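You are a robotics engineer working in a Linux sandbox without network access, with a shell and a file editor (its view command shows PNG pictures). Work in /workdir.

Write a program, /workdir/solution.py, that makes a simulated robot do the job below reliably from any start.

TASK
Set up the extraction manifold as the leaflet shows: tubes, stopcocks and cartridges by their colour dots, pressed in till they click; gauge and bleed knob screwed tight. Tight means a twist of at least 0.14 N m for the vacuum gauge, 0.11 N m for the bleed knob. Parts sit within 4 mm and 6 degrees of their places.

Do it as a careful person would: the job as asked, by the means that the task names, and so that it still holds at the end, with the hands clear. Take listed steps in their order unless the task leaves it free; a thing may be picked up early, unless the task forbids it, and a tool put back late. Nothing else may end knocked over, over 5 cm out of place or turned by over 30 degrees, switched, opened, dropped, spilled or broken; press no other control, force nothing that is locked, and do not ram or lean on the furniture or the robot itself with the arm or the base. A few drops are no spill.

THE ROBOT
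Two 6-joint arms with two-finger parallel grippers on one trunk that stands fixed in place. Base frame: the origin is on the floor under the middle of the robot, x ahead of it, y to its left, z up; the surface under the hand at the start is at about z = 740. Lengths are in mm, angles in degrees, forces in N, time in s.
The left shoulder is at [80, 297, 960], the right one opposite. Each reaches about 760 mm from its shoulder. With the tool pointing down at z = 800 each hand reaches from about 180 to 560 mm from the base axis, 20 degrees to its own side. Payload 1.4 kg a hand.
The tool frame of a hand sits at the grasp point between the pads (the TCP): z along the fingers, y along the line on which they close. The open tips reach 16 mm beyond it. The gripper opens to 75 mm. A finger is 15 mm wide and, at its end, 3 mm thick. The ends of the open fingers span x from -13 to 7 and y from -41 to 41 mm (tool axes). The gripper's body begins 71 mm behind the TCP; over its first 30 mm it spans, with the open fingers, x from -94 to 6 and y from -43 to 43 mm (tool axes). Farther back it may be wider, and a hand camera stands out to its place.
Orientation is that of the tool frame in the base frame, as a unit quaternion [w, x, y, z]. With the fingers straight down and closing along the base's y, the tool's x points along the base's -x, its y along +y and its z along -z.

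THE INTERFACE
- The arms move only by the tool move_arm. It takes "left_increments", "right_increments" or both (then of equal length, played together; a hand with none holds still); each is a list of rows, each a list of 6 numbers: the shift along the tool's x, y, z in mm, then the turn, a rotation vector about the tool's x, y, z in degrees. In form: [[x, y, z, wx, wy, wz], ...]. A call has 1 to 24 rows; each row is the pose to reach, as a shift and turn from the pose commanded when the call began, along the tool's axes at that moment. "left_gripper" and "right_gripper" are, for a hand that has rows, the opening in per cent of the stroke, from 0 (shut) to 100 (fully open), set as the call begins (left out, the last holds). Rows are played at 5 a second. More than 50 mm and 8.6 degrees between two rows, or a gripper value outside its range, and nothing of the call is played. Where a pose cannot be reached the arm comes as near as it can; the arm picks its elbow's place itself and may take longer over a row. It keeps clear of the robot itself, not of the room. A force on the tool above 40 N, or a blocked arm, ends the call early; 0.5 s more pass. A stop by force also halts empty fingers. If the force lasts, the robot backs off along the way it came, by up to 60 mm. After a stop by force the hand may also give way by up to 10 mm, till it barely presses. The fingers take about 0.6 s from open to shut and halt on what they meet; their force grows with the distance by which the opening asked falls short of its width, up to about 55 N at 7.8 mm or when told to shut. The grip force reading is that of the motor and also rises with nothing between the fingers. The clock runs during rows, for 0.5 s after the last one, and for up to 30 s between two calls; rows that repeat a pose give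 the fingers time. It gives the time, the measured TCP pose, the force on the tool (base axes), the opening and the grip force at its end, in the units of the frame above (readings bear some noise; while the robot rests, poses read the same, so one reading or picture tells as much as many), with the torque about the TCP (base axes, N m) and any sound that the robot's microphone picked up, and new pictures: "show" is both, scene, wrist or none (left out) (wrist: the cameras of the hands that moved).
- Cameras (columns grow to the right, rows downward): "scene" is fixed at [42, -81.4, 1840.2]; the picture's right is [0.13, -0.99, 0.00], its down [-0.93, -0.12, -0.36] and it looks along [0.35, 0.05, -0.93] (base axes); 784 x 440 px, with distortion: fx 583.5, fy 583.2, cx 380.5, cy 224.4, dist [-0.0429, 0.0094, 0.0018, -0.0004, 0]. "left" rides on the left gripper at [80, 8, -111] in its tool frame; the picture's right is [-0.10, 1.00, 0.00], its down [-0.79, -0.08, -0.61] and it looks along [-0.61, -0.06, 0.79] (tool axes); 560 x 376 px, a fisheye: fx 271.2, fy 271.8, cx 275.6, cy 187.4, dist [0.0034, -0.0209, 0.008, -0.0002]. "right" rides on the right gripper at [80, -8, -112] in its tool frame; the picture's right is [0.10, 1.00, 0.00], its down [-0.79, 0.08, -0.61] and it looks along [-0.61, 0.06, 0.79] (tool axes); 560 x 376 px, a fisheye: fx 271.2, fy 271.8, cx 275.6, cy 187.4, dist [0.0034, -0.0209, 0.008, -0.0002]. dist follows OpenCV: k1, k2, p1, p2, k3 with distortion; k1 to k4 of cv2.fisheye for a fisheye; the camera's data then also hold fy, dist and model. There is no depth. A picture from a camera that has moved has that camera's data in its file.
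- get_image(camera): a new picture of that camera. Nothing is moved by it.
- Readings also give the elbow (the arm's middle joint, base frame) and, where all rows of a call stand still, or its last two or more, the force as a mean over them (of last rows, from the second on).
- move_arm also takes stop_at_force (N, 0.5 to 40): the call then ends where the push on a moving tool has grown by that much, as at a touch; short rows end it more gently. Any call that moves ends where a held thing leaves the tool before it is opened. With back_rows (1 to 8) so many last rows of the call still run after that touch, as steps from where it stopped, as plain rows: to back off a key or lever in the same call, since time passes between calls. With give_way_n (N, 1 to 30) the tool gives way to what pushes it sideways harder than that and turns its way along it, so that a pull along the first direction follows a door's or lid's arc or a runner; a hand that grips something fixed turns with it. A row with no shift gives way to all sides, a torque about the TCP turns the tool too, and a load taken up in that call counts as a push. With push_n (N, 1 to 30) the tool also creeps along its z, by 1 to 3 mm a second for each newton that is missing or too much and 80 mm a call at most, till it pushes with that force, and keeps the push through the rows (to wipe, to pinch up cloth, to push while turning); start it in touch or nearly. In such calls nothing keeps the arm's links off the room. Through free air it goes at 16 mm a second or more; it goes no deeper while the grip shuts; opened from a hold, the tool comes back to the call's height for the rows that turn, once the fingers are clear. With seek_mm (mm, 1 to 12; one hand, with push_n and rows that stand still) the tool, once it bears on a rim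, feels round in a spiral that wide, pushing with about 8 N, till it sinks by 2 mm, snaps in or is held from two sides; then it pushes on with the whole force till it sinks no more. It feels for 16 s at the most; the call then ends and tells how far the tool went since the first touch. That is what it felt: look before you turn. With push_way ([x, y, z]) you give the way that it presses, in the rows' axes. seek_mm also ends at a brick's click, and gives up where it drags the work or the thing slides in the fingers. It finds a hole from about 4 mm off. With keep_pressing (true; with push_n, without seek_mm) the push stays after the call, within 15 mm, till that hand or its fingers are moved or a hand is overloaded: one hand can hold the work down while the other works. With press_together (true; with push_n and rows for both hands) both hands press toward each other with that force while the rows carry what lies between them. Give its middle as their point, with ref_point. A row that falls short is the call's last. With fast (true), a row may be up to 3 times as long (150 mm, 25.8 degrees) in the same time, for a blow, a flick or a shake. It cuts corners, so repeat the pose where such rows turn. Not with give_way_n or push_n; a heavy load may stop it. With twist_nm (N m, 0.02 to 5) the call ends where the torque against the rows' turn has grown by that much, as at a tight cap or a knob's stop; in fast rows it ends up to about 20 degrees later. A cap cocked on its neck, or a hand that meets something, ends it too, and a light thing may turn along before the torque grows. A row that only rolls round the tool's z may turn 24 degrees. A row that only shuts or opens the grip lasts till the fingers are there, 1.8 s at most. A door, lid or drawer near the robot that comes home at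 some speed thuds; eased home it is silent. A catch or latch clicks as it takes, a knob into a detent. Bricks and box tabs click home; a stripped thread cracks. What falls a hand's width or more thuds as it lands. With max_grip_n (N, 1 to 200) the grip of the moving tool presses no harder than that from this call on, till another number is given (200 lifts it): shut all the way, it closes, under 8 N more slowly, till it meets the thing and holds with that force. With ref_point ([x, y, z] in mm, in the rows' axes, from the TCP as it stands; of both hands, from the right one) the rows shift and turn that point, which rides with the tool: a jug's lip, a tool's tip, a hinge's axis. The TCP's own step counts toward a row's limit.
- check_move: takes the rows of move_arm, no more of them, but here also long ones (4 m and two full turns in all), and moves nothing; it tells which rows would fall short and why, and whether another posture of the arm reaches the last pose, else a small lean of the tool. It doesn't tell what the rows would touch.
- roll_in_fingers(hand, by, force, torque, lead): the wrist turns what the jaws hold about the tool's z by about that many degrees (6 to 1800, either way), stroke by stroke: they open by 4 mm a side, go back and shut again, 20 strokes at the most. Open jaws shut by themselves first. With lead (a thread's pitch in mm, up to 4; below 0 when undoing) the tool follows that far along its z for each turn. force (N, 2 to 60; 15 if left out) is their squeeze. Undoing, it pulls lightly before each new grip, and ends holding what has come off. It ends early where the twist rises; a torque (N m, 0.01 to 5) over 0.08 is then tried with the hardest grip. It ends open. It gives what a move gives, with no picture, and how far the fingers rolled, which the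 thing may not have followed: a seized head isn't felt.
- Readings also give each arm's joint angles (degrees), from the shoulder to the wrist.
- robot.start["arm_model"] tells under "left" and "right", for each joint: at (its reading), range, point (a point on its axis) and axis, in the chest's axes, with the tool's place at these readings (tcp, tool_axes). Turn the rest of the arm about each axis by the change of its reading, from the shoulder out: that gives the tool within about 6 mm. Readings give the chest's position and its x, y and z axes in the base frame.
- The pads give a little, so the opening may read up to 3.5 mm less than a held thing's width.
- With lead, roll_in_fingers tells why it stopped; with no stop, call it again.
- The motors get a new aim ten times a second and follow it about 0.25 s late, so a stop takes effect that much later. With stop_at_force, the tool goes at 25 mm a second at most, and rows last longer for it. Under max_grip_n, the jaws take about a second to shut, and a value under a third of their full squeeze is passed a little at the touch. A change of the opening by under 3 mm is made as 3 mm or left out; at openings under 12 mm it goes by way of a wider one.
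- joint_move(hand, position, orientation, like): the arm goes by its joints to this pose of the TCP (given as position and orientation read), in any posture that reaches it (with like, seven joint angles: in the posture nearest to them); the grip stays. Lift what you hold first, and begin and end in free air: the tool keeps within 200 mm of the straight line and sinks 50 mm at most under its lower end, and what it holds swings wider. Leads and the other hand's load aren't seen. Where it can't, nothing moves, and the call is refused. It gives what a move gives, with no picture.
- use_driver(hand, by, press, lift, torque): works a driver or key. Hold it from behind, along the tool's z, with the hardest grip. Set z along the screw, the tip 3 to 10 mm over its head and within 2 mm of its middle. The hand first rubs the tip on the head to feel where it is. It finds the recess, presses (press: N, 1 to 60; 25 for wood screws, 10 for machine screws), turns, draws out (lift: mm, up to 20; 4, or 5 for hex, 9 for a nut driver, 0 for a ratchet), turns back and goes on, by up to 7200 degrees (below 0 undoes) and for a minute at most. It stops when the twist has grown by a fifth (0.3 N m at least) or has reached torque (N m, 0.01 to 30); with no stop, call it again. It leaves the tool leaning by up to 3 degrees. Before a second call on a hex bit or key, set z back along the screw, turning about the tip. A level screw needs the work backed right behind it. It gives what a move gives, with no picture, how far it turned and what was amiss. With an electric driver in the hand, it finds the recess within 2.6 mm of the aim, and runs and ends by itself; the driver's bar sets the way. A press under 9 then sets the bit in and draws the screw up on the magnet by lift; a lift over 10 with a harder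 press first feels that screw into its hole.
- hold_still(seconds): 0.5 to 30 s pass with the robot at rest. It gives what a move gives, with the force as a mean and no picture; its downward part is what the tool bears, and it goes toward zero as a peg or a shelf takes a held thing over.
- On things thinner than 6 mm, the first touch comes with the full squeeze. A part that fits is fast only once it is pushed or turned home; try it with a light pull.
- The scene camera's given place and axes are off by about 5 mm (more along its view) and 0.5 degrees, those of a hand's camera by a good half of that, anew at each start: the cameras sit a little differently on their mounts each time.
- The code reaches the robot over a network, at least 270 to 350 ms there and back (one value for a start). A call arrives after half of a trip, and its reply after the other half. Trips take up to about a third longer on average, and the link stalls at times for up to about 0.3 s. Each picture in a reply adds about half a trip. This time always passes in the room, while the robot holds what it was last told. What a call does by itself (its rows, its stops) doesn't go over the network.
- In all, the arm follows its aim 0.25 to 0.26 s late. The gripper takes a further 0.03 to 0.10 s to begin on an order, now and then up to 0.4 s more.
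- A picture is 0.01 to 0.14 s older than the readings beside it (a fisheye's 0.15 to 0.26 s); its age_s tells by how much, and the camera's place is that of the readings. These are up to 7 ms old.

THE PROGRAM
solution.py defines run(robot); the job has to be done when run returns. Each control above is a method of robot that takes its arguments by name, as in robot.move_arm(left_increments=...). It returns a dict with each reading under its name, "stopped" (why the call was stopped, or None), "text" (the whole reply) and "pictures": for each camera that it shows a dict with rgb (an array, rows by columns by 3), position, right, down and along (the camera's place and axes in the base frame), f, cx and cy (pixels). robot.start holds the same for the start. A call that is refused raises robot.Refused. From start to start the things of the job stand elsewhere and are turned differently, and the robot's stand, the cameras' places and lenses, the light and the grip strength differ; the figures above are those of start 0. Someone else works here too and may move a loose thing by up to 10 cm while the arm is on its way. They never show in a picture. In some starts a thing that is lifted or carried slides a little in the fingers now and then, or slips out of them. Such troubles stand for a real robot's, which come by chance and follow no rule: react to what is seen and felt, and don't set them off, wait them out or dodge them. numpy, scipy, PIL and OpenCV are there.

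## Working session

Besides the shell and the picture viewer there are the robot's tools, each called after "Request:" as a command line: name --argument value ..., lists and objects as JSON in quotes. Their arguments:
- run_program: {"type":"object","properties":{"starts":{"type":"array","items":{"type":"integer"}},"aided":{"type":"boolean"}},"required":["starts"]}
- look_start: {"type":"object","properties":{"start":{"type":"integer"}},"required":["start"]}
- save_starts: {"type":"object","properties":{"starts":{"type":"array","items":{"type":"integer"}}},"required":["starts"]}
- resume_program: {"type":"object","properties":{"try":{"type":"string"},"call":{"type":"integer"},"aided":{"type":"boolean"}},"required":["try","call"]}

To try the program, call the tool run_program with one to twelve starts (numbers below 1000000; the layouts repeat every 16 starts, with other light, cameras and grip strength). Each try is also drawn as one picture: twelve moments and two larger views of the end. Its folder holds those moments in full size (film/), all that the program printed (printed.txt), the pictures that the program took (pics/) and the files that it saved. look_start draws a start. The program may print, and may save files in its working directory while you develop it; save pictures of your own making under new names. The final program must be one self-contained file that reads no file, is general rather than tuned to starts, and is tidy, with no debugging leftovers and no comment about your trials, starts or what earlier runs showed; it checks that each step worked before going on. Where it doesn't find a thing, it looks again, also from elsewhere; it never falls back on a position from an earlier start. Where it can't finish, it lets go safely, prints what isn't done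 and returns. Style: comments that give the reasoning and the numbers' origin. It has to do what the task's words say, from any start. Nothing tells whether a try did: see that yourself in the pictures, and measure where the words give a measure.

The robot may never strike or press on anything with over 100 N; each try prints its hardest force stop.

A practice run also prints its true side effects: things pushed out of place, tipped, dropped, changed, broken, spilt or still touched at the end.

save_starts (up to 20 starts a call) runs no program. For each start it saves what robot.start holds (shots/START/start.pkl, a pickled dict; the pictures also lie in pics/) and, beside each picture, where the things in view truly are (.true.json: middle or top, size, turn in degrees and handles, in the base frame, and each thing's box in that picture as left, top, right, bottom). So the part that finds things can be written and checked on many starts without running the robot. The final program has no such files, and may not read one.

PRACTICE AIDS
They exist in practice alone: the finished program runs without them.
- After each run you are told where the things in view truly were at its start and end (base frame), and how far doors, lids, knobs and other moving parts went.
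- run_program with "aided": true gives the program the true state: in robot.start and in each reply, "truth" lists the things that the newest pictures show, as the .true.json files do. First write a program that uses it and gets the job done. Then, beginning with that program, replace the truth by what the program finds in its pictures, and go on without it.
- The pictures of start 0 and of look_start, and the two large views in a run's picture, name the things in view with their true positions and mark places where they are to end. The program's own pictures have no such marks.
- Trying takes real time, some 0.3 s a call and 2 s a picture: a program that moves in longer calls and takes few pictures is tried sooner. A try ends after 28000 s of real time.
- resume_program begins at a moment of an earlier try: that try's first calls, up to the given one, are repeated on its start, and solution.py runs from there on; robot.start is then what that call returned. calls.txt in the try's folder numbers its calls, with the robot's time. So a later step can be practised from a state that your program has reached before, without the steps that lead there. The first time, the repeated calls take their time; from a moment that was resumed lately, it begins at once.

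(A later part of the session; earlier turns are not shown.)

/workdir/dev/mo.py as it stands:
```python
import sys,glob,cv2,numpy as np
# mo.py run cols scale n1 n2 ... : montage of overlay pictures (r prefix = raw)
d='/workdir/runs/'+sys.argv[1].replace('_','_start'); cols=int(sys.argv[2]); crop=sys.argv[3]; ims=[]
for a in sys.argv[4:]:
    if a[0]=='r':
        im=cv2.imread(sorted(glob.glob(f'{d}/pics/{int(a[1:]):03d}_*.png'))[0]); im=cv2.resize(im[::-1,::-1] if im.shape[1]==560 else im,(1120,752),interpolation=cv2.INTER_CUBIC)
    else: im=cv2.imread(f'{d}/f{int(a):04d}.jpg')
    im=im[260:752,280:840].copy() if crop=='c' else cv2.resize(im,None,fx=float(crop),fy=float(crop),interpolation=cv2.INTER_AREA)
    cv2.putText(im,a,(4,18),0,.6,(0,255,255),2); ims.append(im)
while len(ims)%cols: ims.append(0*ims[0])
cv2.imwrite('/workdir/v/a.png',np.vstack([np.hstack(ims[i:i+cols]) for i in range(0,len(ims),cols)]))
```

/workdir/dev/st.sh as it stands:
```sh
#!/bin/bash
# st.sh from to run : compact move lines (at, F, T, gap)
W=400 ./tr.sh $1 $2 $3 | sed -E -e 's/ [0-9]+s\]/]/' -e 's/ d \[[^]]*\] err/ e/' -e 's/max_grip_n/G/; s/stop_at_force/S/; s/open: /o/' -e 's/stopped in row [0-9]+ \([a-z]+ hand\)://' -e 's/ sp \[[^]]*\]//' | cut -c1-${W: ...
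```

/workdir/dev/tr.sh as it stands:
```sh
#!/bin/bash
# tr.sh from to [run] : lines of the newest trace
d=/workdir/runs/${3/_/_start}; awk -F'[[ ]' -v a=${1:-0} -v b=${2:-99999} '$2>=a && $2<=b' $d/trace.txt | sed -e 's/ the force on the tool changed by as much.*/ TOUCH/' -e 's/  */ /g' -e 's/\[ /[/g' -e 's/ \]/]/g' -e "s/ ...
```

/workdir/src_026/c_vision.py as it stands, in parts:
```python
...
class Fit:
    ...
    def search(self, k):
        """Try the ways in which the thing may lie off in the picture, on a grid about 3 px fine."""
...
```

```bash
cd /workdir/dev; python mo.py 026_49 3 c 527 534 536 554 579 626; W=150 ./st.sh 527 552 026_49 | grep -v look
```

```text
[528] l 2 e [1.3 0.1 0.9] 0.3 at [290.6 257.9 821.6] F [0.2 0.6 0.1] T [2 -1 3] gap 28.3 
[529] l 5 e [-1. -0. -0.8] 0.4 at [288.4 258. 802.] F [-0.9 -0.3 0.1] T [1 1 0] gap 28.3 {S: 6}
[530] l 1 e [0.6 -0.2 -0.4] 0.4 at [290. 258.1 802.4] F [-1. 0.4 0.6] T [-5 4 0] gap 10.1 {G: 200, o0.0}
[531] l 4 e [-1.3 -0.2 -1.] 0.1 at [288.8 258.1 831.4] F [-0.1 -1. -0.8] T [1 -4 -1] gap 10.1 
[531] >> put blue stopcock@lid[18. 0. 35.]
[532] l 4 e [-0.9 0. -0.3] 0.1 at [287.9 258.1 866.2] F [-0.2 0. 0.] T [0 0 -1] gap 10.1 
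[533] l 20 e [0.6 0.7 1.2] 0.4 at [409.7 -101.2 950.] F [-1.5 0.9 -1.] T [0 0 2] gap 10.1 
[535] l 4 e [0.1 0.5 -1.] 0.1 at [409.3 -101.3 936.5] F [1.6 -1.1 0.3] T [1 -2 -3] gap 10.1 
[537] l 18 e [0.3 -0.1 -0.9] 0.2 at [412.4 -102.8 930.9] F [-2. 2.7 -1.5] T [0 -2 -1] gap 10.1 {S: 8}
[538] l 1 e [0.7 0. 1.3] 0.1 at [412.5 -102.9 930.6] F [-1.4 0.5 -0.7] T [0 4 -1] gap 10.1 {S: 8}
[538] offset [0.5 -0.2 11.3]
[539] l 6 e [-0.5 0.3 2.6] 0.1 at [411.8 -102.1 924.9] F [0.4 0.7 8.] T [2 2 1] gap 10.1 
[540] l 2 e [-0.8 -1.7 2.9] 0.7 at [412.1 -101.7 924.8] F [0. 0. 6.8] T [4 2 6] gap 10.1 
[541] l 2 e [3.1 -5.1 7.1] 2.2 at [411.8 -101.4 924.3] F [0. -0.3 8.9] T [1 -1 1] gap 10.1 
[542] l 2 e [6.9 -8.4 11.3] 3.7 at [411.6 -101. 923.5] F [-0.5 -0.2 9.7] T [-2 -4 0] gap 10.1 
[543] l 2 e [13.7 -13.1 17.1] 5.7 at [410.4 -101.3 922.3] F [-0.3 0.1 16.4] T [-5 -8 3] gap 10.1 
[544] l 2 e [16.1 -15.6 19.2] 6.7 at [409.9 -100.7 921.2] F [0.1 1.9 16.1] T [-5 -10 -1] gap 10.1 
[545] l 2 e [21.3 -23.6 23.5] 8.9 at [409.1 -99. 919.3] F [-1. 1.1 20.5] T [-11 -10 -2] gap 10.1 
[546] l 2 e [26.5 -29.6 26.6] 11.1 at [408.1 -98.3 917.8] F [-1. -0.2 23.6] T [-7 -11 -2] gap 10.1 
[547] l 2 e [24.9 -24.4 21.4] 9.7 at [399.5 -90.9 908.8] F [0.1 0.9 20.7] T [-13 -14 4] gap 10.1 
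[548] l 2 e [15.3 -18. 14.8] 6.3 at [400.9 -92. 912.4] F [-0.3 1.1 12.7] T [-10 -11 -3] gap 10.1 
[549] l 2 e [7.4 -12.9 6.3] 3.7 at [402.8 -92.8 914.7] F [-1. 0.3 2.9] T [-6 -5 0] gap 10.1 
[549] offset [-11.1 11.7 -4.7]
[549] offset [-11.1 11.7 -4.7]
[550] l 6 e [0.5 -0.6 0.7] 0.4 at [403.2 -93.6 941.] F [-0.7 1. -1.6] T [-3 -3 4] gap 10.1 
[551] l 3 e [-0.9 -0.6 -0.4] 0.2 at [412.3 -102.3 948.9] F [-2.7 2.8 -1.5] T [-1 -1 -1] gap 10.1 
```

View /workdir/v/a.png

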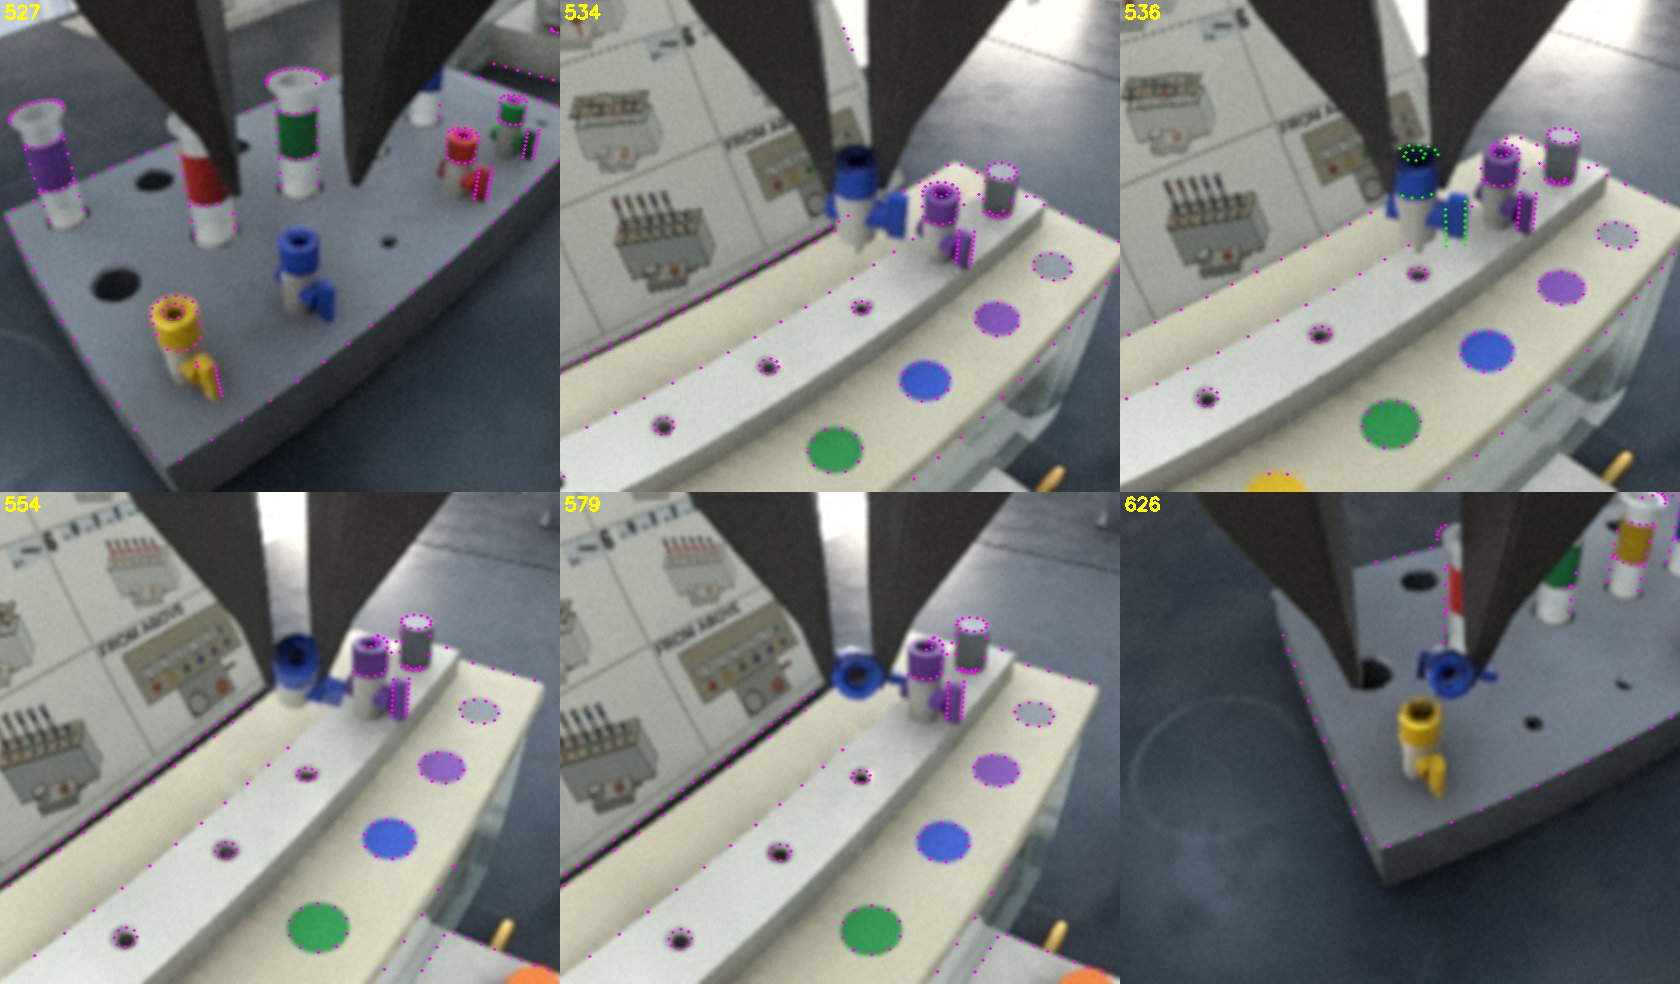

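```bash
cd /workdir/dev; W=190 ./st.sh 60 175 026_50 | awk 'NR<50 || /look|>>|TROUBLE|\[13[0-9]\]|\[17[0-5]\]/' | cut -c1-190
```

```text
[60] r 11 e [-1.5 0.8 0.7] 0.4 at [274.5 -556.6 977.4] F [-0.8 0.2 0.] T [-2 1 0] gap 75.0 
[61] l 19 e [-2. 0.3 0.9] 0.2 at [552.5 399.5 854.9] F [-0.3 -0.4 -0.1] T [-2 -2 -5] gap 75.0 {o75.0}
[62] look l d [-0.1 0.1 -0.2 -0.1 0. -0.] tray:104/71 leaflet:27/90
[62] scan purple cartridge 62 48/94@589,406^0.0
[62] found purple cartridge in 62 50 0.94 [598.7 372.2 747.3] [-0.3 1. 0.] 106.3
[62] look l d [-0.2 0.1 0. -0. 0. -0.] tray:105/72 leaflet:27/90 purple_cartridge:49/92
[62] CHECKPOINT fit_valve gauge
[62] >> seize gauge@bench[529. -279.5 739.7] right lean35 tilt0 h30
[63] l 19 e [1.6 1.1 0.2] 0.2 at [277.6 558.5 976.9] F [0.5 0.7 0.9] T [1 2 4] gap 75.0 
[64] r 23 e [-0.7 -0.8 -0.6] 0.7 at [512. -338.6 832.1] F [-0.9 1.2 -0.2] T [-4 2 -5] gap 58.0 {o58.0}
[65] r 7 e [0.2 -0.8 0.3] 0.4 at [528.8 -282.5 807.1] F [0. -1.1 0.6] T [-2 4 2] gap 58.0 {o58.0}
[66] look r d [0.5 2.6 -0.1 0.2 -0.2 0.2] tank:44/92 tray:198/63 stand:28/90 leaflet:27/82 gauge:46/57
[67] r 3 e [-0.4 0.3 0.6] 0.1 at [526.3 -282.7 791.9] F [-1.3 0.3 0.5] T [-2 2 1] gap 58.0 
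[68] look r d [-1.1 -1.2 1.2 -0.1 0. -0.1] tank:31/94 stand:13/62 leaflet:22/79 gauge:47/55
[69] r 5 e [0.3 1.1 1.2] 0.2 at [528.5 -281.6 774.6] F [-0.6 0.4 0.2] T [0 -1 1] gap 58.0 {S: 6}
[70] r 1 e [0.3 1.2 1.2] 0.2 at [528.5 -281.6 774.6] F [-0.1 -0.5 2.2] T [0 -1 -2] gap 40.5 {G: 200, o0.0}
[71] r 4 e [-1.6 -0.2 -3.3] 0.3 at [526.9 -281.5 801.3] F [-0.9 -0.1 -1.4] T [1 -4 0] gap 40.5 
[71] >> put gauge@tank[-32. -93.3 27.5]
[72] r 6 e [-1. -1. -0.9] 0.2 at [469.4 -339.2 856.6] F [2.2 -0.4 -1.9] T [1 0 -4] gap 40.5 
[73] r 13 e [-0.5 0.3 0.4] 0.2 at [312.5 -231.4 816.7] F [2.3 -0.3 -1.1] T [-2 0 0] gap 40.5 
[74] r 12 e [-1.5 -2. -1.] 0.3 at [367.8 -82.6 866.6] F [-0.5 0.3 -1.5] T [1 3 1] gap 40.5 
[75] r 4 e [-0.4 -1.4 -1.2] 0.4 at [386. -69.8 831.3] F [-0.7 0.2 -0.4] T [-3 2 1] gap 40.5 
[76] look r d [0.7 0.2 0.1 -0.2 0.1 -0.1] tray:253/76 tank:53/84 leaflet:48/81 HELD [-0.2 0.1 -0.1 -0.7 2. -0.] 42 0.48
[77] r 4 e [1.1 1.3 1.2] 0.3 at [387.5 -67.3 820.1] F [0.6 -0.5 0.1] T [-3 2 -3] gap 40.5 
[78] look r d [-0.2 -0.2 -0.2 -0. 0. -0.] tray:253/74 tank:53/88 leaflet:46/81 HELD [-0.2 0.2 0.1 -0.6 1.4 -0.] 47 0.55
[79] r 5 e [0.7 0.2 -0.4] 0.5 at [387. -68.5 811.9] F [-0.1 0.2 -0.3] T [-4 -2 1] gap 40.5 {S: 8}
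[80] r 2 e [-0.4 -0.2 1.1] 0.1 at [386. -69. 810.8] F [0.6 0.5 -0.3] T [1 2 0] gap 40.5 {S: 8}
[80] offset [-0.4 -0.3 8.6]
[81] r 7 e [-1.4 -1. 6.2] 0.5 at [385.2 -70. 804.4] F [0.3 0.8 1.2] T [-8 0 2] gap 40.5 {S: 6}  TOUCH
[81] offset [-1.3 -1.6 2.1]
[82] r 2 e [5.3 4. 5.3] 1.7 at [384.6 -70.1 804.2] F [1.3 1.2 4.8] T [-26 14 -3] gap 40.5 
[83] r 2 e [-4. -2. -1.6] 1.1 at [385.7 -69.9 804.6] F [-0.6 -0.6 -0.8] T [-5 4 -3] gap 40.5 
[83] offset [-0.7 -1.4 2.3]
[83] >> release off [-0.7 -1.4 2.3] tilt 0.4
[84] r 1 e [-0.7 0.3 0.2] 0.2 at [385.4 -70. 804.8] F [-0.9 -0.6 -3.8] T [20 -40 0] gap 40.5 
[85] r 1 e [-1.1 -0.1 0.] 0.2 at [384.9 -70.3 804.6] F [0.2 0.1 -1.1] T [1 -2 -2] gap 53.5 {o54.0}
[86] r 5 e [-0.1 -0.9 -2.2] 0.4 at [384.8 -71.3 835.] F [0.2 -0.5 -0.5] T [3 -1 1] gap 53.5 
[86] CHECKPOINT screw gauge
[86] >> screw gauge
[87] r 5 e [0.3 -0.6 -0.9] 0.0 at [385.1 -71.9 904.1] F [-0.6 0.8 -1.4] T [1 3 0] gap 53.5 
[88] r 23 e [-0.3 0.8 0.4] 0.5 at [298.3 -541.7 972.7] F [-1.1 1.3 -0.2] T [-4 3 -6] gap 53.5 
[89] r 4 e [0.5 0.6 1.4] 0.3 at [276.5 -556.8 978.1] F [0.4 0.3 -0.2] T [3 0 2] gap 53.5 
[90] l 23 e [1.1 0.3 0.] 0.1 at [425. 65.3 910.9] F [0.6 -0.9 0.6] T [1 0 1] gap 75.0 
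[91] l 8 e [2.4 2.4 -1.3] 0.3 at [360.7 -27.1 902.5] F [-2.4 0.9 0.1] T [3 -1 3] gap 75.0 
[92] l 6 e [0.2 0.4 2.1] 0.3 at [386.7 -60.4 835.9] F [0.3 0.1 1.2] T [1 2 3] gap 48.0 {o48.0}
[93] look l d [0.4 -0.6 -0.1 0.1 -0. 0.] tank:24/89 stand:78/100 leaflet:36/97
[94] l 4 e [-0.6 0.5 -2.7] 0.1 at [385.5 -60.1 868.2] F [-1. 0.4 -1.2] T [-1 -2 2] gap 48.0 
[95] l 23 e [0.1 -0.8 0.2] 0.6 at [360.9 -55.3 847.3] F [-0.1 2.4 -0.6] T [-1 1 1] gap 48.0 
[96] l 9 e [0.2 -0.4 0.4] 0.5 at [368.8 -55.8 869.2] F [-1.4 1.3 0.] T [-1 4 2] gap 48.0 
[98] look l d [2. 0.3 -0.8 -0.2 0.3 0.1] tray:347/71 tank:48/92 leaflet:54/79
[130] l 16 e [0.7 4. -0.5] 1.3 at [383.9 -66.5 799.3] F [-1.6 4.3 0.9] T [0 -1 -4] gap 47.9 {o48.0}
[131] l 16 e [1.2 -3.7 -0.7] 2.4 at [387.6 -64.3 799.1] F [-0.8 -3.6 0.5] T [-2 -29 53] gap 40.1 {G: 31.94400000000001, o0.0}
[132] l 16 e [-1.6 4.5 1.] 1.3 at [381.6 -66.1 800.8] F [-1.2 5.3 0.2] T [3 -1 -5] gap 48.4 {o48.0}
[133] l 16 e [2.3 -8.6 0.6] 3.1 at [388.6 -69.2 800.4] F [1.1 -4.2 0.2] T [9 5 38] gap 38.1 {G: 31.94400000000001, o0.0}
[134] l 16 e [-2. 11. 1.1] 3.2 at [381.2 -59.6 800.9] F [-1. 6.4 1.3] T [-2 -2 -6] gap 48.4 {o48.0}
[135] l 16 e [4.7 -20.8 9.] 6.4 at [390.8 -81.3 808.7] F [-0.8 -0.1 -0.2] T [0 -2 1] gap 0.0 {G: 31.94400000000001, o0.0}  the held thing left the tool; the commanded pose is now the measure
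[136] l 1 e [-2.1 0.9 -1.7] 0.7 at [388.7 -80.4 807.] F [-0.2 -0.7 1.3] T [1 -11 3] gap 48.2 {o48.0}
[136] TROUBLE the fingers slipped off the gauge
[136] CHECKPOINT fit_valve knob
[137] l 1 e [-1.5 0.7 -1.5] 0.4 at [387.3 -79.6 805.5] F [-0.8 1.2 0.1] T [-3 -3 -1] gap 48.3 
[138] l 4 e [-0.9 0.9 -2.5] 0.3 at [386.9 -78.3 831.2] F [0.1 0.2 -0.7] T [4 -3 -2] gap 48.3 
[138] >> seize knob@bench[198.8 -373.3 740.] right lean-20 tilt0 h22
[139] l 5 e [2.3 1.1 -1.3] 0.2 at [389.2 -77.3 900.] F [-0.4 -0.3 -1.6] T [-4 -2 -1] gap 48.3 
[143] look r d [-0.7 0.3 0.1 0. -0. 0.] stand:63/95 leaflet:16/94 knob:26/81
[145] look r d [0.1 -0. 0. 0. -0. -0.] stand:66/100 knob:27/84
[148] >> put knob@tank[32. -93.3 32.]
[151] look r d [-0.3 -0.9 0.3 0.1 -0.1 0.] tray:21/91 stand:36/100 HELD [0.3 0. 0. 0. -0.8 0.] 20 0.74
[153] look r d [-0.1 -0.1 0.2 -0. -0. -0.] tray:20/95 stand:34/100 leaflet:43/100 HELD [0.3 0. 0. -0. -0.8 0.] 19 0.7
[160] >> release off [-5.4 -3.2 1.] tilt 1.0
[162] >> screw knob
[166] look r d [0.9 -0.1 0.2 0.1 0.1 -0.2] rack:63/82 stand:78/100 leaflet:34/94
[170] r 4 e [-0.8 0.1 1.7] 0.4 at [378.1 -136.8 836.1] F [-1.5 -0.3 3.1] T [-8 -12 -7] gap 31.6 {o32.0}
[171] look r d [-0.3 0.6 0.1 -0. -0. -0.] tray:232/75 leaflet:44/86
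[172] r 3 e [-2.7 2.8 13.] 1.2 at [376.1 -133.9 835.4] F [-1.7 -0.5 5.2] T [-26 -27 -10] gap 31.5  the force on the tool passed its limit at 40 N (the readings are from after the stop); the 
[173] r 8 e [-5.6 2.1 27.4] 1.5 at [373.2 -134.6 831.7] F [0.3 0.6 0.] T [-2 0 2] gap 31.7 {S: 6}  TOUCH
[174] r 7 e [-5.2 1.5 25.8] 1.4 at [373.5 -135. 830.1] F [0.1 0.6 -0.3] T [1 -4 0] gap 31.7 {S: 11}  TOUCH
[174] TROUBLE the fingers do not get round the knob
[174] CHECKPOINT fit_valve gauge
[175] r 1 e [1.8 0.3 -0.2] 0.6 at [375.8 -135.8 835.9] F [-0.3 -0.1 -0.1] T [2 -1 2] gap 31.7 
[175] CHECKPOINT screw gauge
[175] >> screw gauge
```

```bash
cd /workdir/dev; W=150 ./st.sh 97 130 026_50 | cut -c1-150;  python mo.py 026_50 3 0.5 78 93 98 151 166 171; ls ../runs/026_start50/film | head -20
```

```text
[97] l 4 e [-0. -0.1 1.4] 0.1 at [382.3 -71.4 835.2] F [-0.4 1.6 0.7] T [-2 -5 3] gap 48.0 {o48.0}
[98] look l d [2. 0.3 -0.8 -0.2 0.3 0.1] tray:347/71 tank:48/92 leaflet:54/79
[99] l 3 e [-0. 0.3 -1.4] 0.2 at [382.4 -71. 820.4] F [-1.4 2.9 0.] T [2 -1 1] gap 48.0 
[100] l 5 e [-0.4 -0. 1.8] 0.2 at [382.2 -71.2 805.6] F [0.6 0.3 0.3] T [2 -1 1] gap 48.0 {S: 6}
[101] l 16 e [-0.2 -0.9 1.6] 0.5 at [386.3 -61.7 804.] F [-3. 3.4 2.9] T [4 3 1] gap 40.9 {G: 24, o0.0}
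[102] l 16 e [-0.2 0.6 0.3] 0.5 at [383. -70. 803.7] F [-0.4 2.2 1.] T [-1 -1 -5] gap 47.9 {o48.0}
[103] l 16 e [0.5 -1.2 0.6] 0.9 at [387. -61.9 802.6] F [-1.3 1.5 0.] T [-2 5 0] gap 40.8 {G: 24, o0.0}
[104] l 16 e [0.1 -1.2 -0.3] 0.3 at [383.3 -71.8 802.7] F [-0.2 2.6 -0.1] T [-1 0 0] gap 47.9 {o48.0}
[105] l 16 e [0.6 -0.3 0.2] 0.8 at [387.1 -61. 801.8] F [0.2 -0.9 0.3] T [-13 3 4] gap 41.1 {G: 24, o0.0}
[106] l 16 e [0.9 0.6 1.] 0.3 at [384.1 -70. 803.7] F [-1.4 3.2 0.9] T [-2 -1 -2] gap 48.1 {o48.0}
[107] l 16 e [-0.3 -1.7 1.3] 0.5 at [386.2 -62.5 802.5] F [-1.4 0.3 0.8] T [-14 3 7] gap 41.1 {G: 24, o0.0}
[108] l 6 e [0.4 0.1 -7.8] 0.3 at [386.9 -62.1 803.7] F [3.5 -2.6 0.6] T [3 26 -1] gap 41.1 {S: 7}  TOUCH
[109] l 1 e [0.8 0.6 0.9] 0.3 at [386.8 -62.1 803.4] F [3.5 -1.7 0.1] T [0 34 -2] gap 41.1 
[110] l 16 e [-0.7 1.6 -0.1] 0.6 at [382.5 -68.9 802.2] F [-0.1 3. 0.7] T [-1 -2 -1] gap 48.1 {o48.0}
[111] l 16 e [0.9 -0.3 0.2] 0.7 at [387.4 -61.1 802.1] F [1.4 -3.9 -0.4] T [-14 16 7] gap 41.2 {G: 24, o0.0}
[112] l 16 e [-0.3 1.5 1.2] 0.3 at [382.9 -69.1 803.1] F [-0.6 3.6 -0.5] T [2 1 0] gap 48.1 {o48.0}
[113] l 16 e [0.2 -1. 0.9] 0.7 at [386.7 -61.7 802.4] F [-1.5 0.1 0.2] T [-18 12 6] gap 41.0 {G: 24, o0.0}
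[114] l 16 e [0.5 -0.1 0.2] 0.2 at [383.7 -70.6 801.7] F [-1.1 2. 1.] T [4 2 2] gap 48.0 {o48.0}
[115] l 16 e [0.2 -0.4 -0.6] 0.6 at [386.7 -61.2 800.5] F [0.1 -0.9 0.7] T [-9 14 7] gap 41.1 {G: 24, o0.0}
[116] l 16 e [1.3 0.4 0.8] 0.2 at [384.5 -70.2 801.9] F [-1.3 2.6 -0.5] T [0 3 -1] gap 48.1 {o48.0}
[117] l 16 e [-0. 0.4 -1.1] 1.1 at [386.5 -60.3 799.6] F [3. -3.8 0.3] T [-7 20 9] gap 40.9 {G: 24, o0.0}
[118] l 16 e [-0.2 0.6 0.7] 0.3 at [383. -69.9 801.4] F [-1.3 1.7 0.1] T [-1 -2 -1] gap 47.9 {o48.0}
[119] l 16 e [-0.5 0.2 -0.3] 0.5 at [386. -60.6 800.] F [-2.2 2.1 2.3] T [7 -4 2] gap 40.9 {G: 24, o0.0}
[120] l 16 e [-0.7 0.3 0.5] 0.1 at [382.5 -70.2 800.9] F [-1.2 3.6 0.1] T [0 -1 -3] gap 47.9 {o48.0}
[121] l 16 e [-0.2 0.5 -0.] 1.2 at [386.3 -60.2 799.9] F [-2.5 1.2 1.5] T [-1 -6 21] gap 41.1 {G: 24, o0.0}
[122] l 16 e [-0.2 -0.7 -0.8] 0.4 at [383. -71.2 799.2] F [0.2 0.7 -0.4] T [2 -1 -2] gap 48.1 {o48.0}
[123] l 16 e [-0.1 0.4 -1.] 1.6 at [386.4 -60.3 798.8] F [-1.1 -0.2 -0.4] T [2 -5 40] gap 41.0 {G: 24, o0.0}
[124] l 16 e [-1.1 0.2 -0.1] 0.2 at [382.1 -70.3 799.7] F [-1. 2.9 0.1] T [-1 1 -2] gap 47.9 {o48.0}
[125] l 16 e [0.1 -0.2 -0.9] 1.5 at [386.6 -60.9 798.9] F [-0.3 -2.4 0.] T [1 13 23] gap 40.9 {G: 24, o0.0}
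[126] l 16 e [0.1 1.2 0.1] 0.5 at [383.3 -69.3 799.9] F [0.1 -3. -0.8] T [0 -4 -4] gap 47.9 {o48.0}
[127] l 16 e [-0.5 1. -1.1] 1.5 at [386. -59.7 798.7] F [-1.4 -0.5 1.2] T [10 -18 21] gap 40.8 {G: 26.400000000000002, o0.0}
[128] l 16 e [-0.6 1.8 -0.3] 0.3 at [382.6 -68.7 799.5] F [-1.7 3.4 -0.2] T [1 -3 -1] gap 47.7 {o48.0}
[129] l 16 e [-0.1 -0.4 -0.5] 2.1 at [386.4 -61.1 799.3] F [-0.7 -1. 0.] T [-5 9 23] gap 40.8 {G: 29.040000000000006, o0.0}
[130] l 16 e [0.7 4. -0.5] 1.3 at [383.9 -66.5 799.3] F [-1.6 4.3 0.9] T [0 -1 -4] gap 47.9 {o48.0}
00_0s.png
01_41s.png
02_67s.png
03_123s.png
04_160s.png
05_226s.png
06_284s.png
07_400s.png
08_500s.png
09_691s.png
10_812s.png
11_940s.png
```

View /workdir/v/a.png

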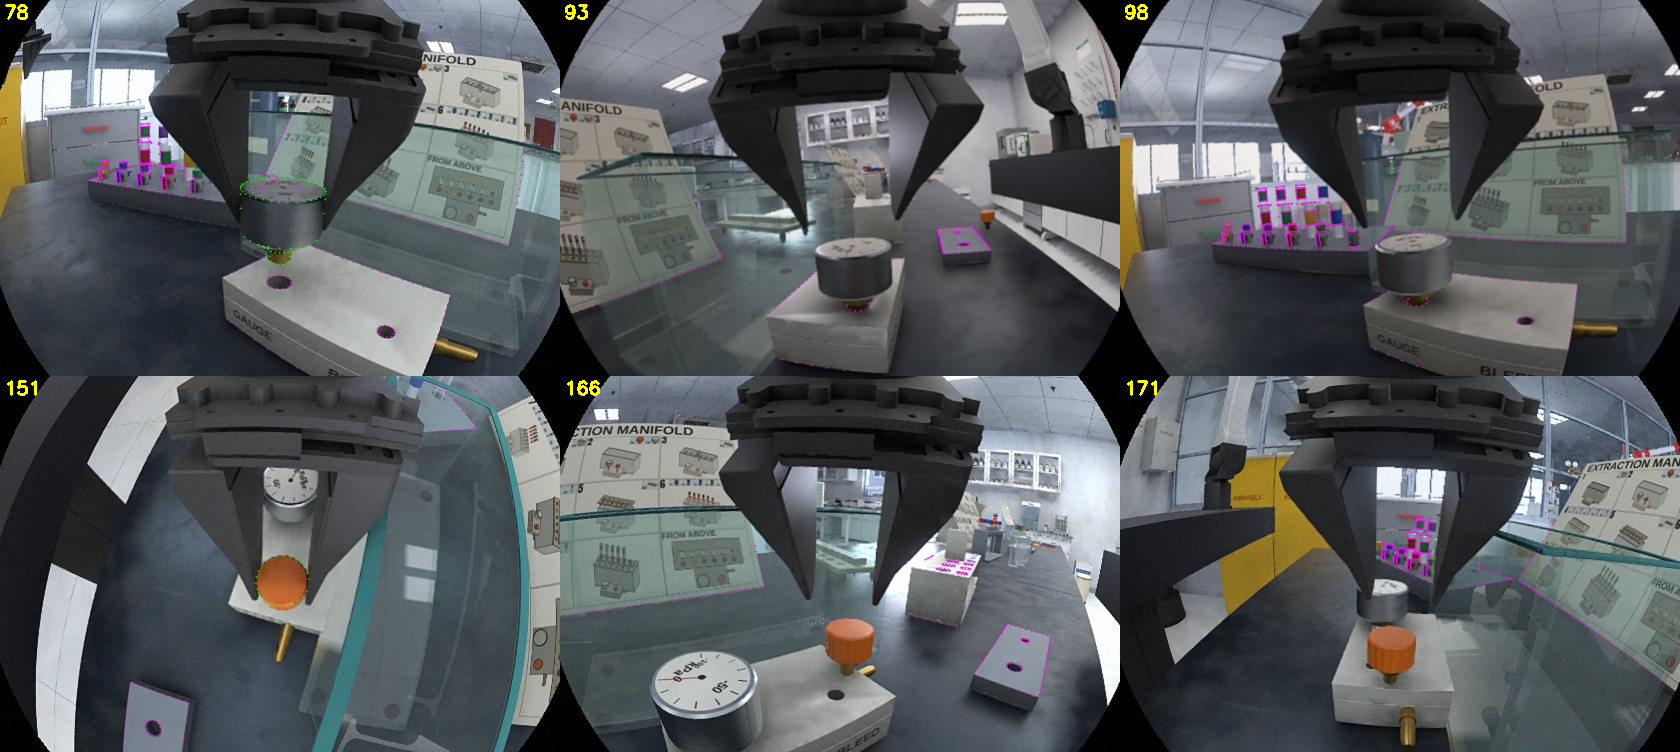

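```bash
cd /workdir/dev; cat > t72.py <<'E'
import re,glob,sys
for d in sorted(glob.glob('/workdir/runs/02[46]_start*'))  if len(sys.argv)<2 else sorted(glob.glob(f'/workdir/runs/{sys.argv[1]}_start*')):
    cur=None; out=[]
    for l in open(d+'/trace.txt'):
        if '>> screw' in l: cur=[l.split()[-1][0]]; out.append(cur)
        elif '>>' in l: cur=None
        elif cur and 'max_grip_n' in l:
            m=re.search(r'\] ([lr]) (\d+) d .* T \[\s*(-?\d+)\s+(-?\d+)\s+(-?\d+)\]',l)
            if len(cur)==1: cur[0]+=m[1]+m[2]
            cur.append(m[5])
    for c in out: print(d[-11:-8],d.split('start')[1],' '.join(c))
E
python t72.py
```

```text
024 12 gr15 4 1 2 1 2 1 2 4 4 0 20 19 22 22 19 18 32 26 30
024 12 kr20 -1 3 -2 -2 2 7 0 4 3 2 2 -1 3 4 3 48 35 33
/02 3 kr20 -1 2 2 6 6 2 3 0 6 6 2 -1 6 2 5 56 39 47
024 33 gl8 2 4 7 5 6 5 5 5 4 3 3 6 3 3 4 4 3 5 2 6 0 25 22 26
024 33 kl7 2 4 3 2 2 -1 2 4 3 2 0 1 6 2 5 5 2 1 4 0 5 6 1 0 1 3 3 0 1 3 3 2 2 5 3 1 -1 1 3 2 -2 1 5 6 2 7 1 2 1 6 2 3 3 5 49 41 49
024 34 gl16 6 5 2 6 2 2 1 6 6 9 18 30 24 44
024 34 kr19 -1 4 5 3 5 4 6 4 0 5 4 4 5 3 2 4 23 26 4
024 34 kr19 -3
024 34 kr19 -2
024 36 gl15 2 3 0 3 3 6 4 3 6 6 26 31 31
024 36 kr19 3 2 3 -1 5 4 4 4 1 6 1 7 4 2 3 6 36 31 35
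024 38 gr15 4 3 4 3 -1 1 1 -1 0 3 30 33 28
024 38 kr20 5 2 0 2 3 1 4 5 3 4 3 1 2 4 2 54 44 51
024 39 gl8 2 4 4 4 5 5 5 3 3 5 6 2 6 3 1 4 4 7 3 3 4 22 23 25
024 39 kl7 5 0 0 1 6 1 5 3 3 7 0 0 3 7 3 0 9 4 2 2 5 2 2 5 2 -1 0 3 5 2 2 -2 3 3 5 2 5 9 4 6 4 1 8 3 1 4 4 5 4 5 6 5 8 1 32 34 27
024 41 gr15 4 1 5 3 1 6 3 2 1 5 30 38 30
024 41 kr20 2 6 2 1 4 -1 2 2 1 5 3 3 6 1 -3 37 31 34
024 42 gl15 6 4 4 6 4 8 5 3 2 5 33 35 32
024 42 kr19 4 2 3 3 2 0 -1 2 4 1 2 -2 3 -8 4 3 33 1 -1
024 42 kr19 -1
024 42 kr19 -2
024 43 gr15 6 2 1 4 3 -1 5 2 4 3 36 32 29
024 43 kr20 1 5 1 0 5 2 4 6 4 4 -4 5 5 3 2 46 36 35
024 46 gr15 8 6 5 4 3 5 4 3 5 5 35 32 40
/02 5 kr10 2 5 5 6 5 5 2 2 9 4 6 3 5 6 2 1 0 2 2 3 1 1 2 6 8 2 1 1 -1 1 1 6 2 0 1 17 48 40 39
026 48 gr15 5 5 3 5 4 6 6 5 5 5 49 30 29
026 48 kr20 3 6 5 5 -3 5 4 1 4 -1 5 4 3 1 2 29 28 55
026 49 gl8 5 4 0 0 7 5 2 6 6 2 2 1 6 1 7 3 6 0 2 2 -1 42 42 42
026 49 kr8 1 6 4 4 6 3 4 2 5 1 -4 2 2 5 4 5 5 4 7 5 6 4 8 6 3 4 5 4 5 1 5 6 2 5 2 3 3 1 -1 1 0 3 7 36 30 37
026 50 gl16 1 0 4 7 7 6 7 9 2 21 40 23 21 23 53 38 1
026 50 k
026 50 g
026 50 k
026 50 g
026 50 k
026 51 gr15 6 5 1 7 6 6 9 8 1 4 43 45 34
026 51 kr20 3 2 5 0 5 3 3 2 0 4 6 8 5 3 2 46 44 48
026 52 gl15 0 2 5 -1 5 2 6 5 6 3 54 53 45
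026 52 kr19 5 4 3 4 3 7 6 4 2 1 6 2 -1 5 6 2 47 44 43
026 53 gr8 3 6 3 5 5 7 5 5 5 2 2 8 6 4 3 4 3 6 3 10 2 37 40 37
026 53 kl7 6 5 2 2 1 2 4 5 1 10 2 2 4 3 -5 2 3 5 4 4 7 1 3 2 3 4 3 1 6 0 6 1 2 0 4 3 4 6 4 5 5 9 2 1 1 4 4 1 7 2 8 6 4 16 38 48 38
026 54 gr15 2 0 3 4 5 2 5 1 6 0 28 39 42
026 54 kr20 3 6 2 1 4 3 0 0 3 0 9 4 1 4 0 48 41 46
026 56 gr15 5 6 1 2 0 -1 1 5 -1 3 35 30 27
026 56 kr20 2 5 -2 4 3 7 2 5 4 1 3 5 0 3 -2 32 39 35
026 58 gl15 8 1 4 3 3 4 5 3 5 1 37 32 32
026 58 kr19 3 -1 4 3 4 2 0 4 4 6 6 1 5 7 4 3 28 29 47
026 60 gr15 2 1 0 5 0 4 5 5 5 2 25 31 26
026 60 kr20 2 4 4 1 3 4 3 2 3 3 2 1 2 1 3 44 26 33
026 61 gl14 6 5 7 1 2 1 1 2 2 2 4 19 48 37 45
026 61 kr18 1 2 3 3 4 5 4 7 2 4 2 4 2 3 2 5 4 15 30 42 26
026 62 gr15 4 2 2 3 3 4 4 2 4 0 46 35 39
026 62 kr20 3 1 1 3 2 3 4 4 -2 8 0 -1 5 3 1 47 48 43
```

```bash
cd /workdir/dev; cat > t73.py <<'E'
import re,glob,sys,collections,numpy as np
# seat seen in the looks of a put / screw
st=collections.defaultdict(list)
for d in sorted(glob.glob('/workdir/runs/026_start*')):
    cur=None
    for l in open(d+'/trace.txt'):
        m=re.search(r'>> put (.*)@(\w+)',l)
        if m: cur=(m[1].split()[-1],m[2])
        elif '>> screw' in l: cur=('screw'+l.split()[-1],'tank')
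        elif '>>' in l: cur=None
        elif cur and '] look' in l:
            m=re.search(cur[1]+r':(\d+)/(\d+)',l); st[cur].append((int(m[1]),int(m[2])) if m else (0,0))
            if not m: print(d[-2:],cur,l[:6],re.sub(r'.*?sp \[.*?\]','',l.strip())[:110])
for k,v in st.items():
    v=np.array(v); print(k,len(v),'missing',(v[:,0]==0).sum(),'count',np.percentile(v[:,0],[5,25,50]),'share',np.percentile(v[:,1],[5,25,50]))
E
python t73.py
```

```text
48 ('cartridge', 'tray') [364 2  leaflet:28/64 HELD [ 0.1 -0.1 -0.9 -0.1 -0.9 -0. ] 34 0.67
49 ('lid', 'tank') [435 2  tray:54/66 leaflet:38/95 HELD [ 0.2  0.2 -0.4 -0.1 -0.1 -0. ] 98 0.73
50 ('knob', 'tank') [151 1  tray:21/91 stand:36/100 HELD [ 0.3  0.   0.   0.  -0.8  0. ] 20 0.74
50 ('knob', 'tank') [153 1  tray:20/95 stand:34/100 leaflet:43/100 HELD [ 0.3  0.   0.  -0.  -0.8  0. ] 19 0.7
50 ('screwknob', 'tank') [166 1  rack:63/82 stand:78/100 leaflet:34/94
50 ('screwknob', 'tank') [171 1  tray:232/75 leaflet:44/86
50 ('screwgauge', 'tank') [182 1  stand:78/100 rack:23/77 leaflet:32/100
50 ('screwgauge', 'tank') [186 1  tray:294/68 leaflet:55/87
50 ('screwknob', 'tank') [196 1  rack:70/81 stand:78/100 leaflet:33/89
50 ('screwknob', 'tank') [200 1  tray:237/75 leaflet:45/88
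50 ('screwgauge', 'tank') [212 1  rack:28/93 stand:78/100 leaflet:32/100
50 ('screwgauge', 'tank') [216 1  tray:289/67 leaflet:54/86
50 ('screwknob', 'tank') [226 1  rack:59/81 stand:78/100 leaflet:34/94
50 ('screwknob', 'tank') [231 1  tray:234/75 leaflet:45/88
50 ('rack', 'tank') [249 1  lid:169/90 tray:359/88 leaflet:19/73 HELD [ 0.6  0.2 -0.1  0.2  1.  -0.1] 111 0.73
50 ('rack', 'tank') [251 1  lid:173/93 tray:335/87 leaflet:19/76 HELD [ 0.6  0.2 -0.1  0.2  1.1 -0.1] 108 0.71
50 ('rack', 'tank') [259 1  lid:169/90 tray:340/88 leaflet:19/73 HELD [ 0.8  0.1 -0.2 -0.2  1.6 -0.4] 115 0.75
50 ('rack', 'tank') [268 1  lid:168/89 tray:339/85 leaflet:20/80 HELD [ 0.5  0.1  0.  -0.3  1.2 -0.4] 115 0.75
50 ('rack', 'tank') [277 1  lid:175/93 tray:343/85 leaflet:19/76 HELD [ 0.5  0.1  0.  -0.2  1.5 -0.4] 111 0.73
50 ('rack', 'tank') [285 1  lid:177/94 tray:346/87 leaflet:18/75 HELD [ 0.6  0.1 -0.1 -0.3  2.1 -0.4] 112 0.73
50 ('rack', 'tank') [292 1  lid:177/94 tray:345/87 leaflet:18/72 HELD [ 0.4  0.1  0.  -0.3  1.8 -0.4] 114 0.75
50 ('rack', 'tank') [299 1  lid:175/94 tray:342/87 leaflet:19/73 HELD [ 0.5  0.1 -0.  -0.3  2.2 -0.4] 112 0.73
50 ('rack', 'tank') [308 1  lid:169/91 tray:341/87 leaflet:18/72 HELD [ 0.4  0.1 -0.  -0.2  2.4 -0.4] 109 0.71
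50 ('rack', 'tank') [317 1  lid:172/92 tray:345/87 leaflet:19/79 HELD [ 0.3  0.2  0.1 -0.3  2.3 -0.4] 111 0.73
50 ('rack', 'tank') [326 1  lid:173/92 tray:337/85 leaflet:19/79 HELD [ 0.3  0.2  0.1 -0.1  2.4 -0.3] 113 0.74
50 ('rack', 'bench') [336 1  tray:283/92 leaflet:32/80 HELD [ 0.1  0.2  0.3 -0.1  2.4 -0.3] 111 0.73
50 ('rack', 'bench') [338 1  tray:273/88 leaflet:32/82 HELD [ 0.1  0.2  0.4 -0.1  2.4 -0.3] 110 0.72
51 ('rack', 'bench') [237 1  lid:91/93 tank:46/85 stand:38/97 leaflet:36/82 HELD [ 0.2  0.1 -0.1 -0.1  0.1 -0.1] 137 0.94
51 ('rack', 'bench') [239 1  lid:94/99 tank:45/88 stand:41/100 leaflet:34/89 HELD [ 0.1  0.  -0.1 -0.  -0.  -0.1] 136 0.93
51 ('tube', 'rack') [384 2  tray:266/83 tank:97/98 leaflet:50/72 HELD [ 0.  -0.1 -0.2  0.   0.3 -0. ] 22 0.73
51 ('stopcock', 'lid') [493 3   HELD [-0.  -0.  -0.5  0.  -0.6  0.3] 9 0.53
52 ('cartridge', 'bench') [404 2  tank:33/89 HELD [-0.6 -0.   0.1 -0.2  1.8  0. ] 14 0.52
52 ('cartridge', 'bench') [406 2  tank:17/94 HELD [-0.3  0.   0.1  0.6  5.8  0. ] 16 0.52
52 ('cartridge', 'tray') [426 2  leaflet:35/66 HELD [0.1 0.1 0.  0.1 0.6 0. ] 20 0.4
52 ('cartridge', 'bench') [450 2  rack:85/78 tank:30/83 HELD [ 0.1  0.1 -0.1  0.2  0.2 -0. ] 47 0.94
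52 ('cartridge', 'bench') [452 2  rack:55/77 tank:25/83 HELD [ 0.2  0.1 -0.   0.2  0.4 -0. ] 47 0.96
52 ('lid', 'bench') [498 3  rack:64/96 stand:70/100 tank:31/89 leaflet:41/98 HELD [ 0.4  0.2  0.   0.2 -0.2 -0. ] 88 0.79
52 ('lid', 'bench') [500 3  rack:47/96 stand:67/100 leaflet:38/100 HELD [ 0.5  0.2  0.1  0.2 -0.2 -0. ] 88 0.79
52 ('lid', 'tank') [519 3  leaflet:41/100 HELD [-0.3  0.2  0.4 -0.1 -0.2 -0.2] 123 0.76
52 ('lid', 'tank') [521 3  leaflet:41/100 HELD [-0.3  0.2  0.4 -0.1 -0.2 -0.2] 121 0.75
53 ('cartridge', 'bench') [459 2  rack:87/74 tank:23/74 stand:30/100 HELD [-0.2 -0.8  0.3  1.5  0.6 -0.2] 37 0.79
53 ('cartridge', 'bench') [461 2  rack:34/62 tank:20/77 stand:27/100 HELD [-0.3 -0.7  0.3  1.7  1.4 -0.2] 39 0.83
54 ('gauge', 'bench') [77 50  tray:363/85 HELD [ 0.2  0.1 -0.4  0.2  0.8  0. ] 52 0.72
54 ('gauge', 'bench') [79 51  tray:310/82 HELD [ 0.1  0.  -0.4  0.2  0.8  0. ] 51 0.71
54 ('tube', 'rack') [362 2  tray:269/87 tank:88/100 lid:36/86 leaflet:57/79 HELD [ 0.7  0.   0.6  0.1  0.7 -0. ] 20 0.71
54 ('tube', 'rack') [364 2  tray:256/86 tank:87/100 lid:29/71 leaflet:58/81 HELD [ 0.7 -0.   0.5  0.1  1.1 -0. ] 21 0.75
56 ('knob', 'bench') [142 9  tray:131/90 HELD [ 0.2 -0.1  0.8  0.1  0.4  0. ] 17 0.49
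56 ('knob', 'bench') [144 9  tray:91/91 HELD [ 0.2 -0.1  0.9  0.2  0.5  0. ] 18 0.51
56 ('tube', 'rack') [363 2  tank:117/100 tray:111/88 leaflet:37/86 HELD [-0.   0.1 -0.1  0.2 -0.5 -0. ] 22 0.73
56 ('tube', 'rack') [385 2  tray:133/78 tank:81/99 leaflet:38/88 HELD [-0.   0.  -0.2  0.3  0.  -0. ] 19 0.61
56 ('tube', 'rack') [387 2  tray:132/78 tank:83/98 leaflet:36/84 HELD [-0.  -0.  -0.1  0.2 -0.7 -0. ] 18 0.58
56 ('lid', 'tank') [430 2   HELD [ 0.3  0.2 -2.   0.  -0.6 -0.2] 112 0.81
56 ('lid', 'tank') [432 2   HELD [ 0.3  0.2 -2.   0.1 -0.6 -0.2] 113 0.81
56 ('cartridge', 'lid') [639 3   HELD [ 0.1  0.1  0.1  0.2 -1.1 -0. ] 46 0.96
56 ('cartridge', 'lid') [641 3   HELD [ 0.1  0.2  0.   0.2 -1.1 -0. ] 43 0.9
56 ('cartridge', 'lid') [707 4   HELD [ 0.   0.4  0.2  1.1 -1.1 -0. ] 29 0.6
56 ('cartridge', 'lid') [709 4   HELD [ 0.1  0.3  0.2  1.2 -1.2 -0. ] 32 0.67
58 ('lid', 'tank') [394 2  leaflet:20/59 HELD [ 0.2  0.2 -0.  -0.2  0.3 -0. ] 106 0.7
58 ('lid', 'tank') [396 2   HELD [ 0.2  0.1 -0.1 -0.2  0.3 -0.1] 105 0.7
60 ('knob', 'bench') [136 9  tray:214/88 tank:10/91 HELD [-0.1 -0.   0.1 -0.3  0.8 -0. ] 29 0.52
60 ('knob', 'bench') [138 9  tray:194/89 HELD [-0.1 -0.2  0.1 -0.4  0.4 -0. ] 27 0.47
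60 ('tube', 'rack') [339 2  tank:125/86 stand:75/100 leaflet:44/77 HELD [ 1.2  0.2  0.8 -0.1  1.5  0. ] 21 0.75
60 ('tube', 'rack') [341 2  tank:129/89 stand:71/100 leaflet:40/71 HELD [ 1.3  0.2  0.9 -0.2  1.3  0. ] 22 0.79
61 ('rack', 'tank') [277 1  lid:78/94 tray:193/82 HELD [-0.2  0.1 -2.9 -0.2 -0.9  0.5] 107 0.69
61 ('tube', 'rack') [387 2  tank:72/91 tray:23/92 stand:42/100 leaflet:41/95 HELD [ 0.2 -0.1  0.1  0.2 -0.5 -0. ] 22 0.73
61 ('cartridge', 'bench') [412 2  tray:125/90 HELD [ 0.2 -0.2 -0.  -0.4  0.3 -0. ] 35 0.9
61 ('cartridge', 'bench') [414 2  tray:113/90 HELD [ 0.1 -0.3 -0.  -0.2  0.4 -0.1] 33 0.85
61 ('lid', 'tank') [453 2  leaflet:30/79 HELD [ 0.9  0.2  0.1 -0.4 -0.1 -0.1] 125 0.77
61 ('lid', 'tank') [455 2  leaflet:27/66 HELD [ 0.8  0.2  0.2 -0.3 -0.2 -0.1] 129 0.79
62 ('tube', 'rack') [315 2  tank:134/94 stand:78/100 leaflet:45/78 HELD [ 0.1 -0.   0.1  0.2 -0.4 -0. ] 25 0.83
62 ('cartridge', 'bench') [348 2  tray:215/85 HELD [ 0.1 -0.4  0.1 -0.5  0.7  0. ] 43 0.93
62 ('cartridge', 'bench') [350 2  tray:178/84 HELD [ 0.1 -0.3  0.1 -0.4  0.8  0. ] 41 0.89
('gauge', 'tank') 24 missing 0 count [37.1 54.5 59. ] share [84.6  90.75 94.5 ]
('screwgauge', 'tank') 28 missing 4 count [ 0.   37.75 42.5 ] share [ 0.  86.5 90. ]
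('knob', 'tank') 24 missing 2 count [ 4.05 29.5  37.5 ] share [11.25 82.   85.  ]
('screwknob', 'tank') 28 missing 6 count [ 0.  22.5 28. ] share [ 0.  70.  80.5]
('rack', 'tank') 51 missing 12 count [ 0.  9. 15.] share [ 0. 90. 96.]
('tube', 'rack') 118 missing 10 count [ 0. 53. 68.] share [ 0.   63.25 71.  ]
('cartridge', 'tray') 28 missing 2 count [ 40.25 169.   194.  ] share [21.   65.75 70.  ]
('lid', 'tank') 22 missing 9 count [ 0.  0. 10.] share [ 0.  0. 66.]
('plug', 'lid') 22 missing 0 count [ 67.6 151.  155.5] share [72.2  79.25 82.  ]
('stopcock', 'lid') 115 missing 1 count [122.4 161.  183. ] share [64. 71. 75.]
('cartridge', 'lid') 101 missing 4 count [ 99. 148. 204.] share [61. 67. 72.]
('stopcock', 'tray') 2 missing 0 count [276.1 280.5 286. ] share [85.1 85.5 86. ]
('rack', 'bench') 4 missing 4 count [0. 0. 0.] share [0. 0. 0.]
('tube', 'tray') 3 missing 0 count [200. 248. 308.] share [88. 88. 88.]
('cartridge', 'bench') 10 missing 10 count [0. 0. 0.] share [0. 0. 0.]
('lid', 'bench') 2 missing 2 count [0. 0. 0.] share [0. 0. 0.]
('gauge', 'bench') 2 missing 2 count [0. 0. 0.] share [0. 0. 0.]
('knob', 'bench') 4 missing 4 count [0. 0. 0.] share [0. 0. 0.]
```

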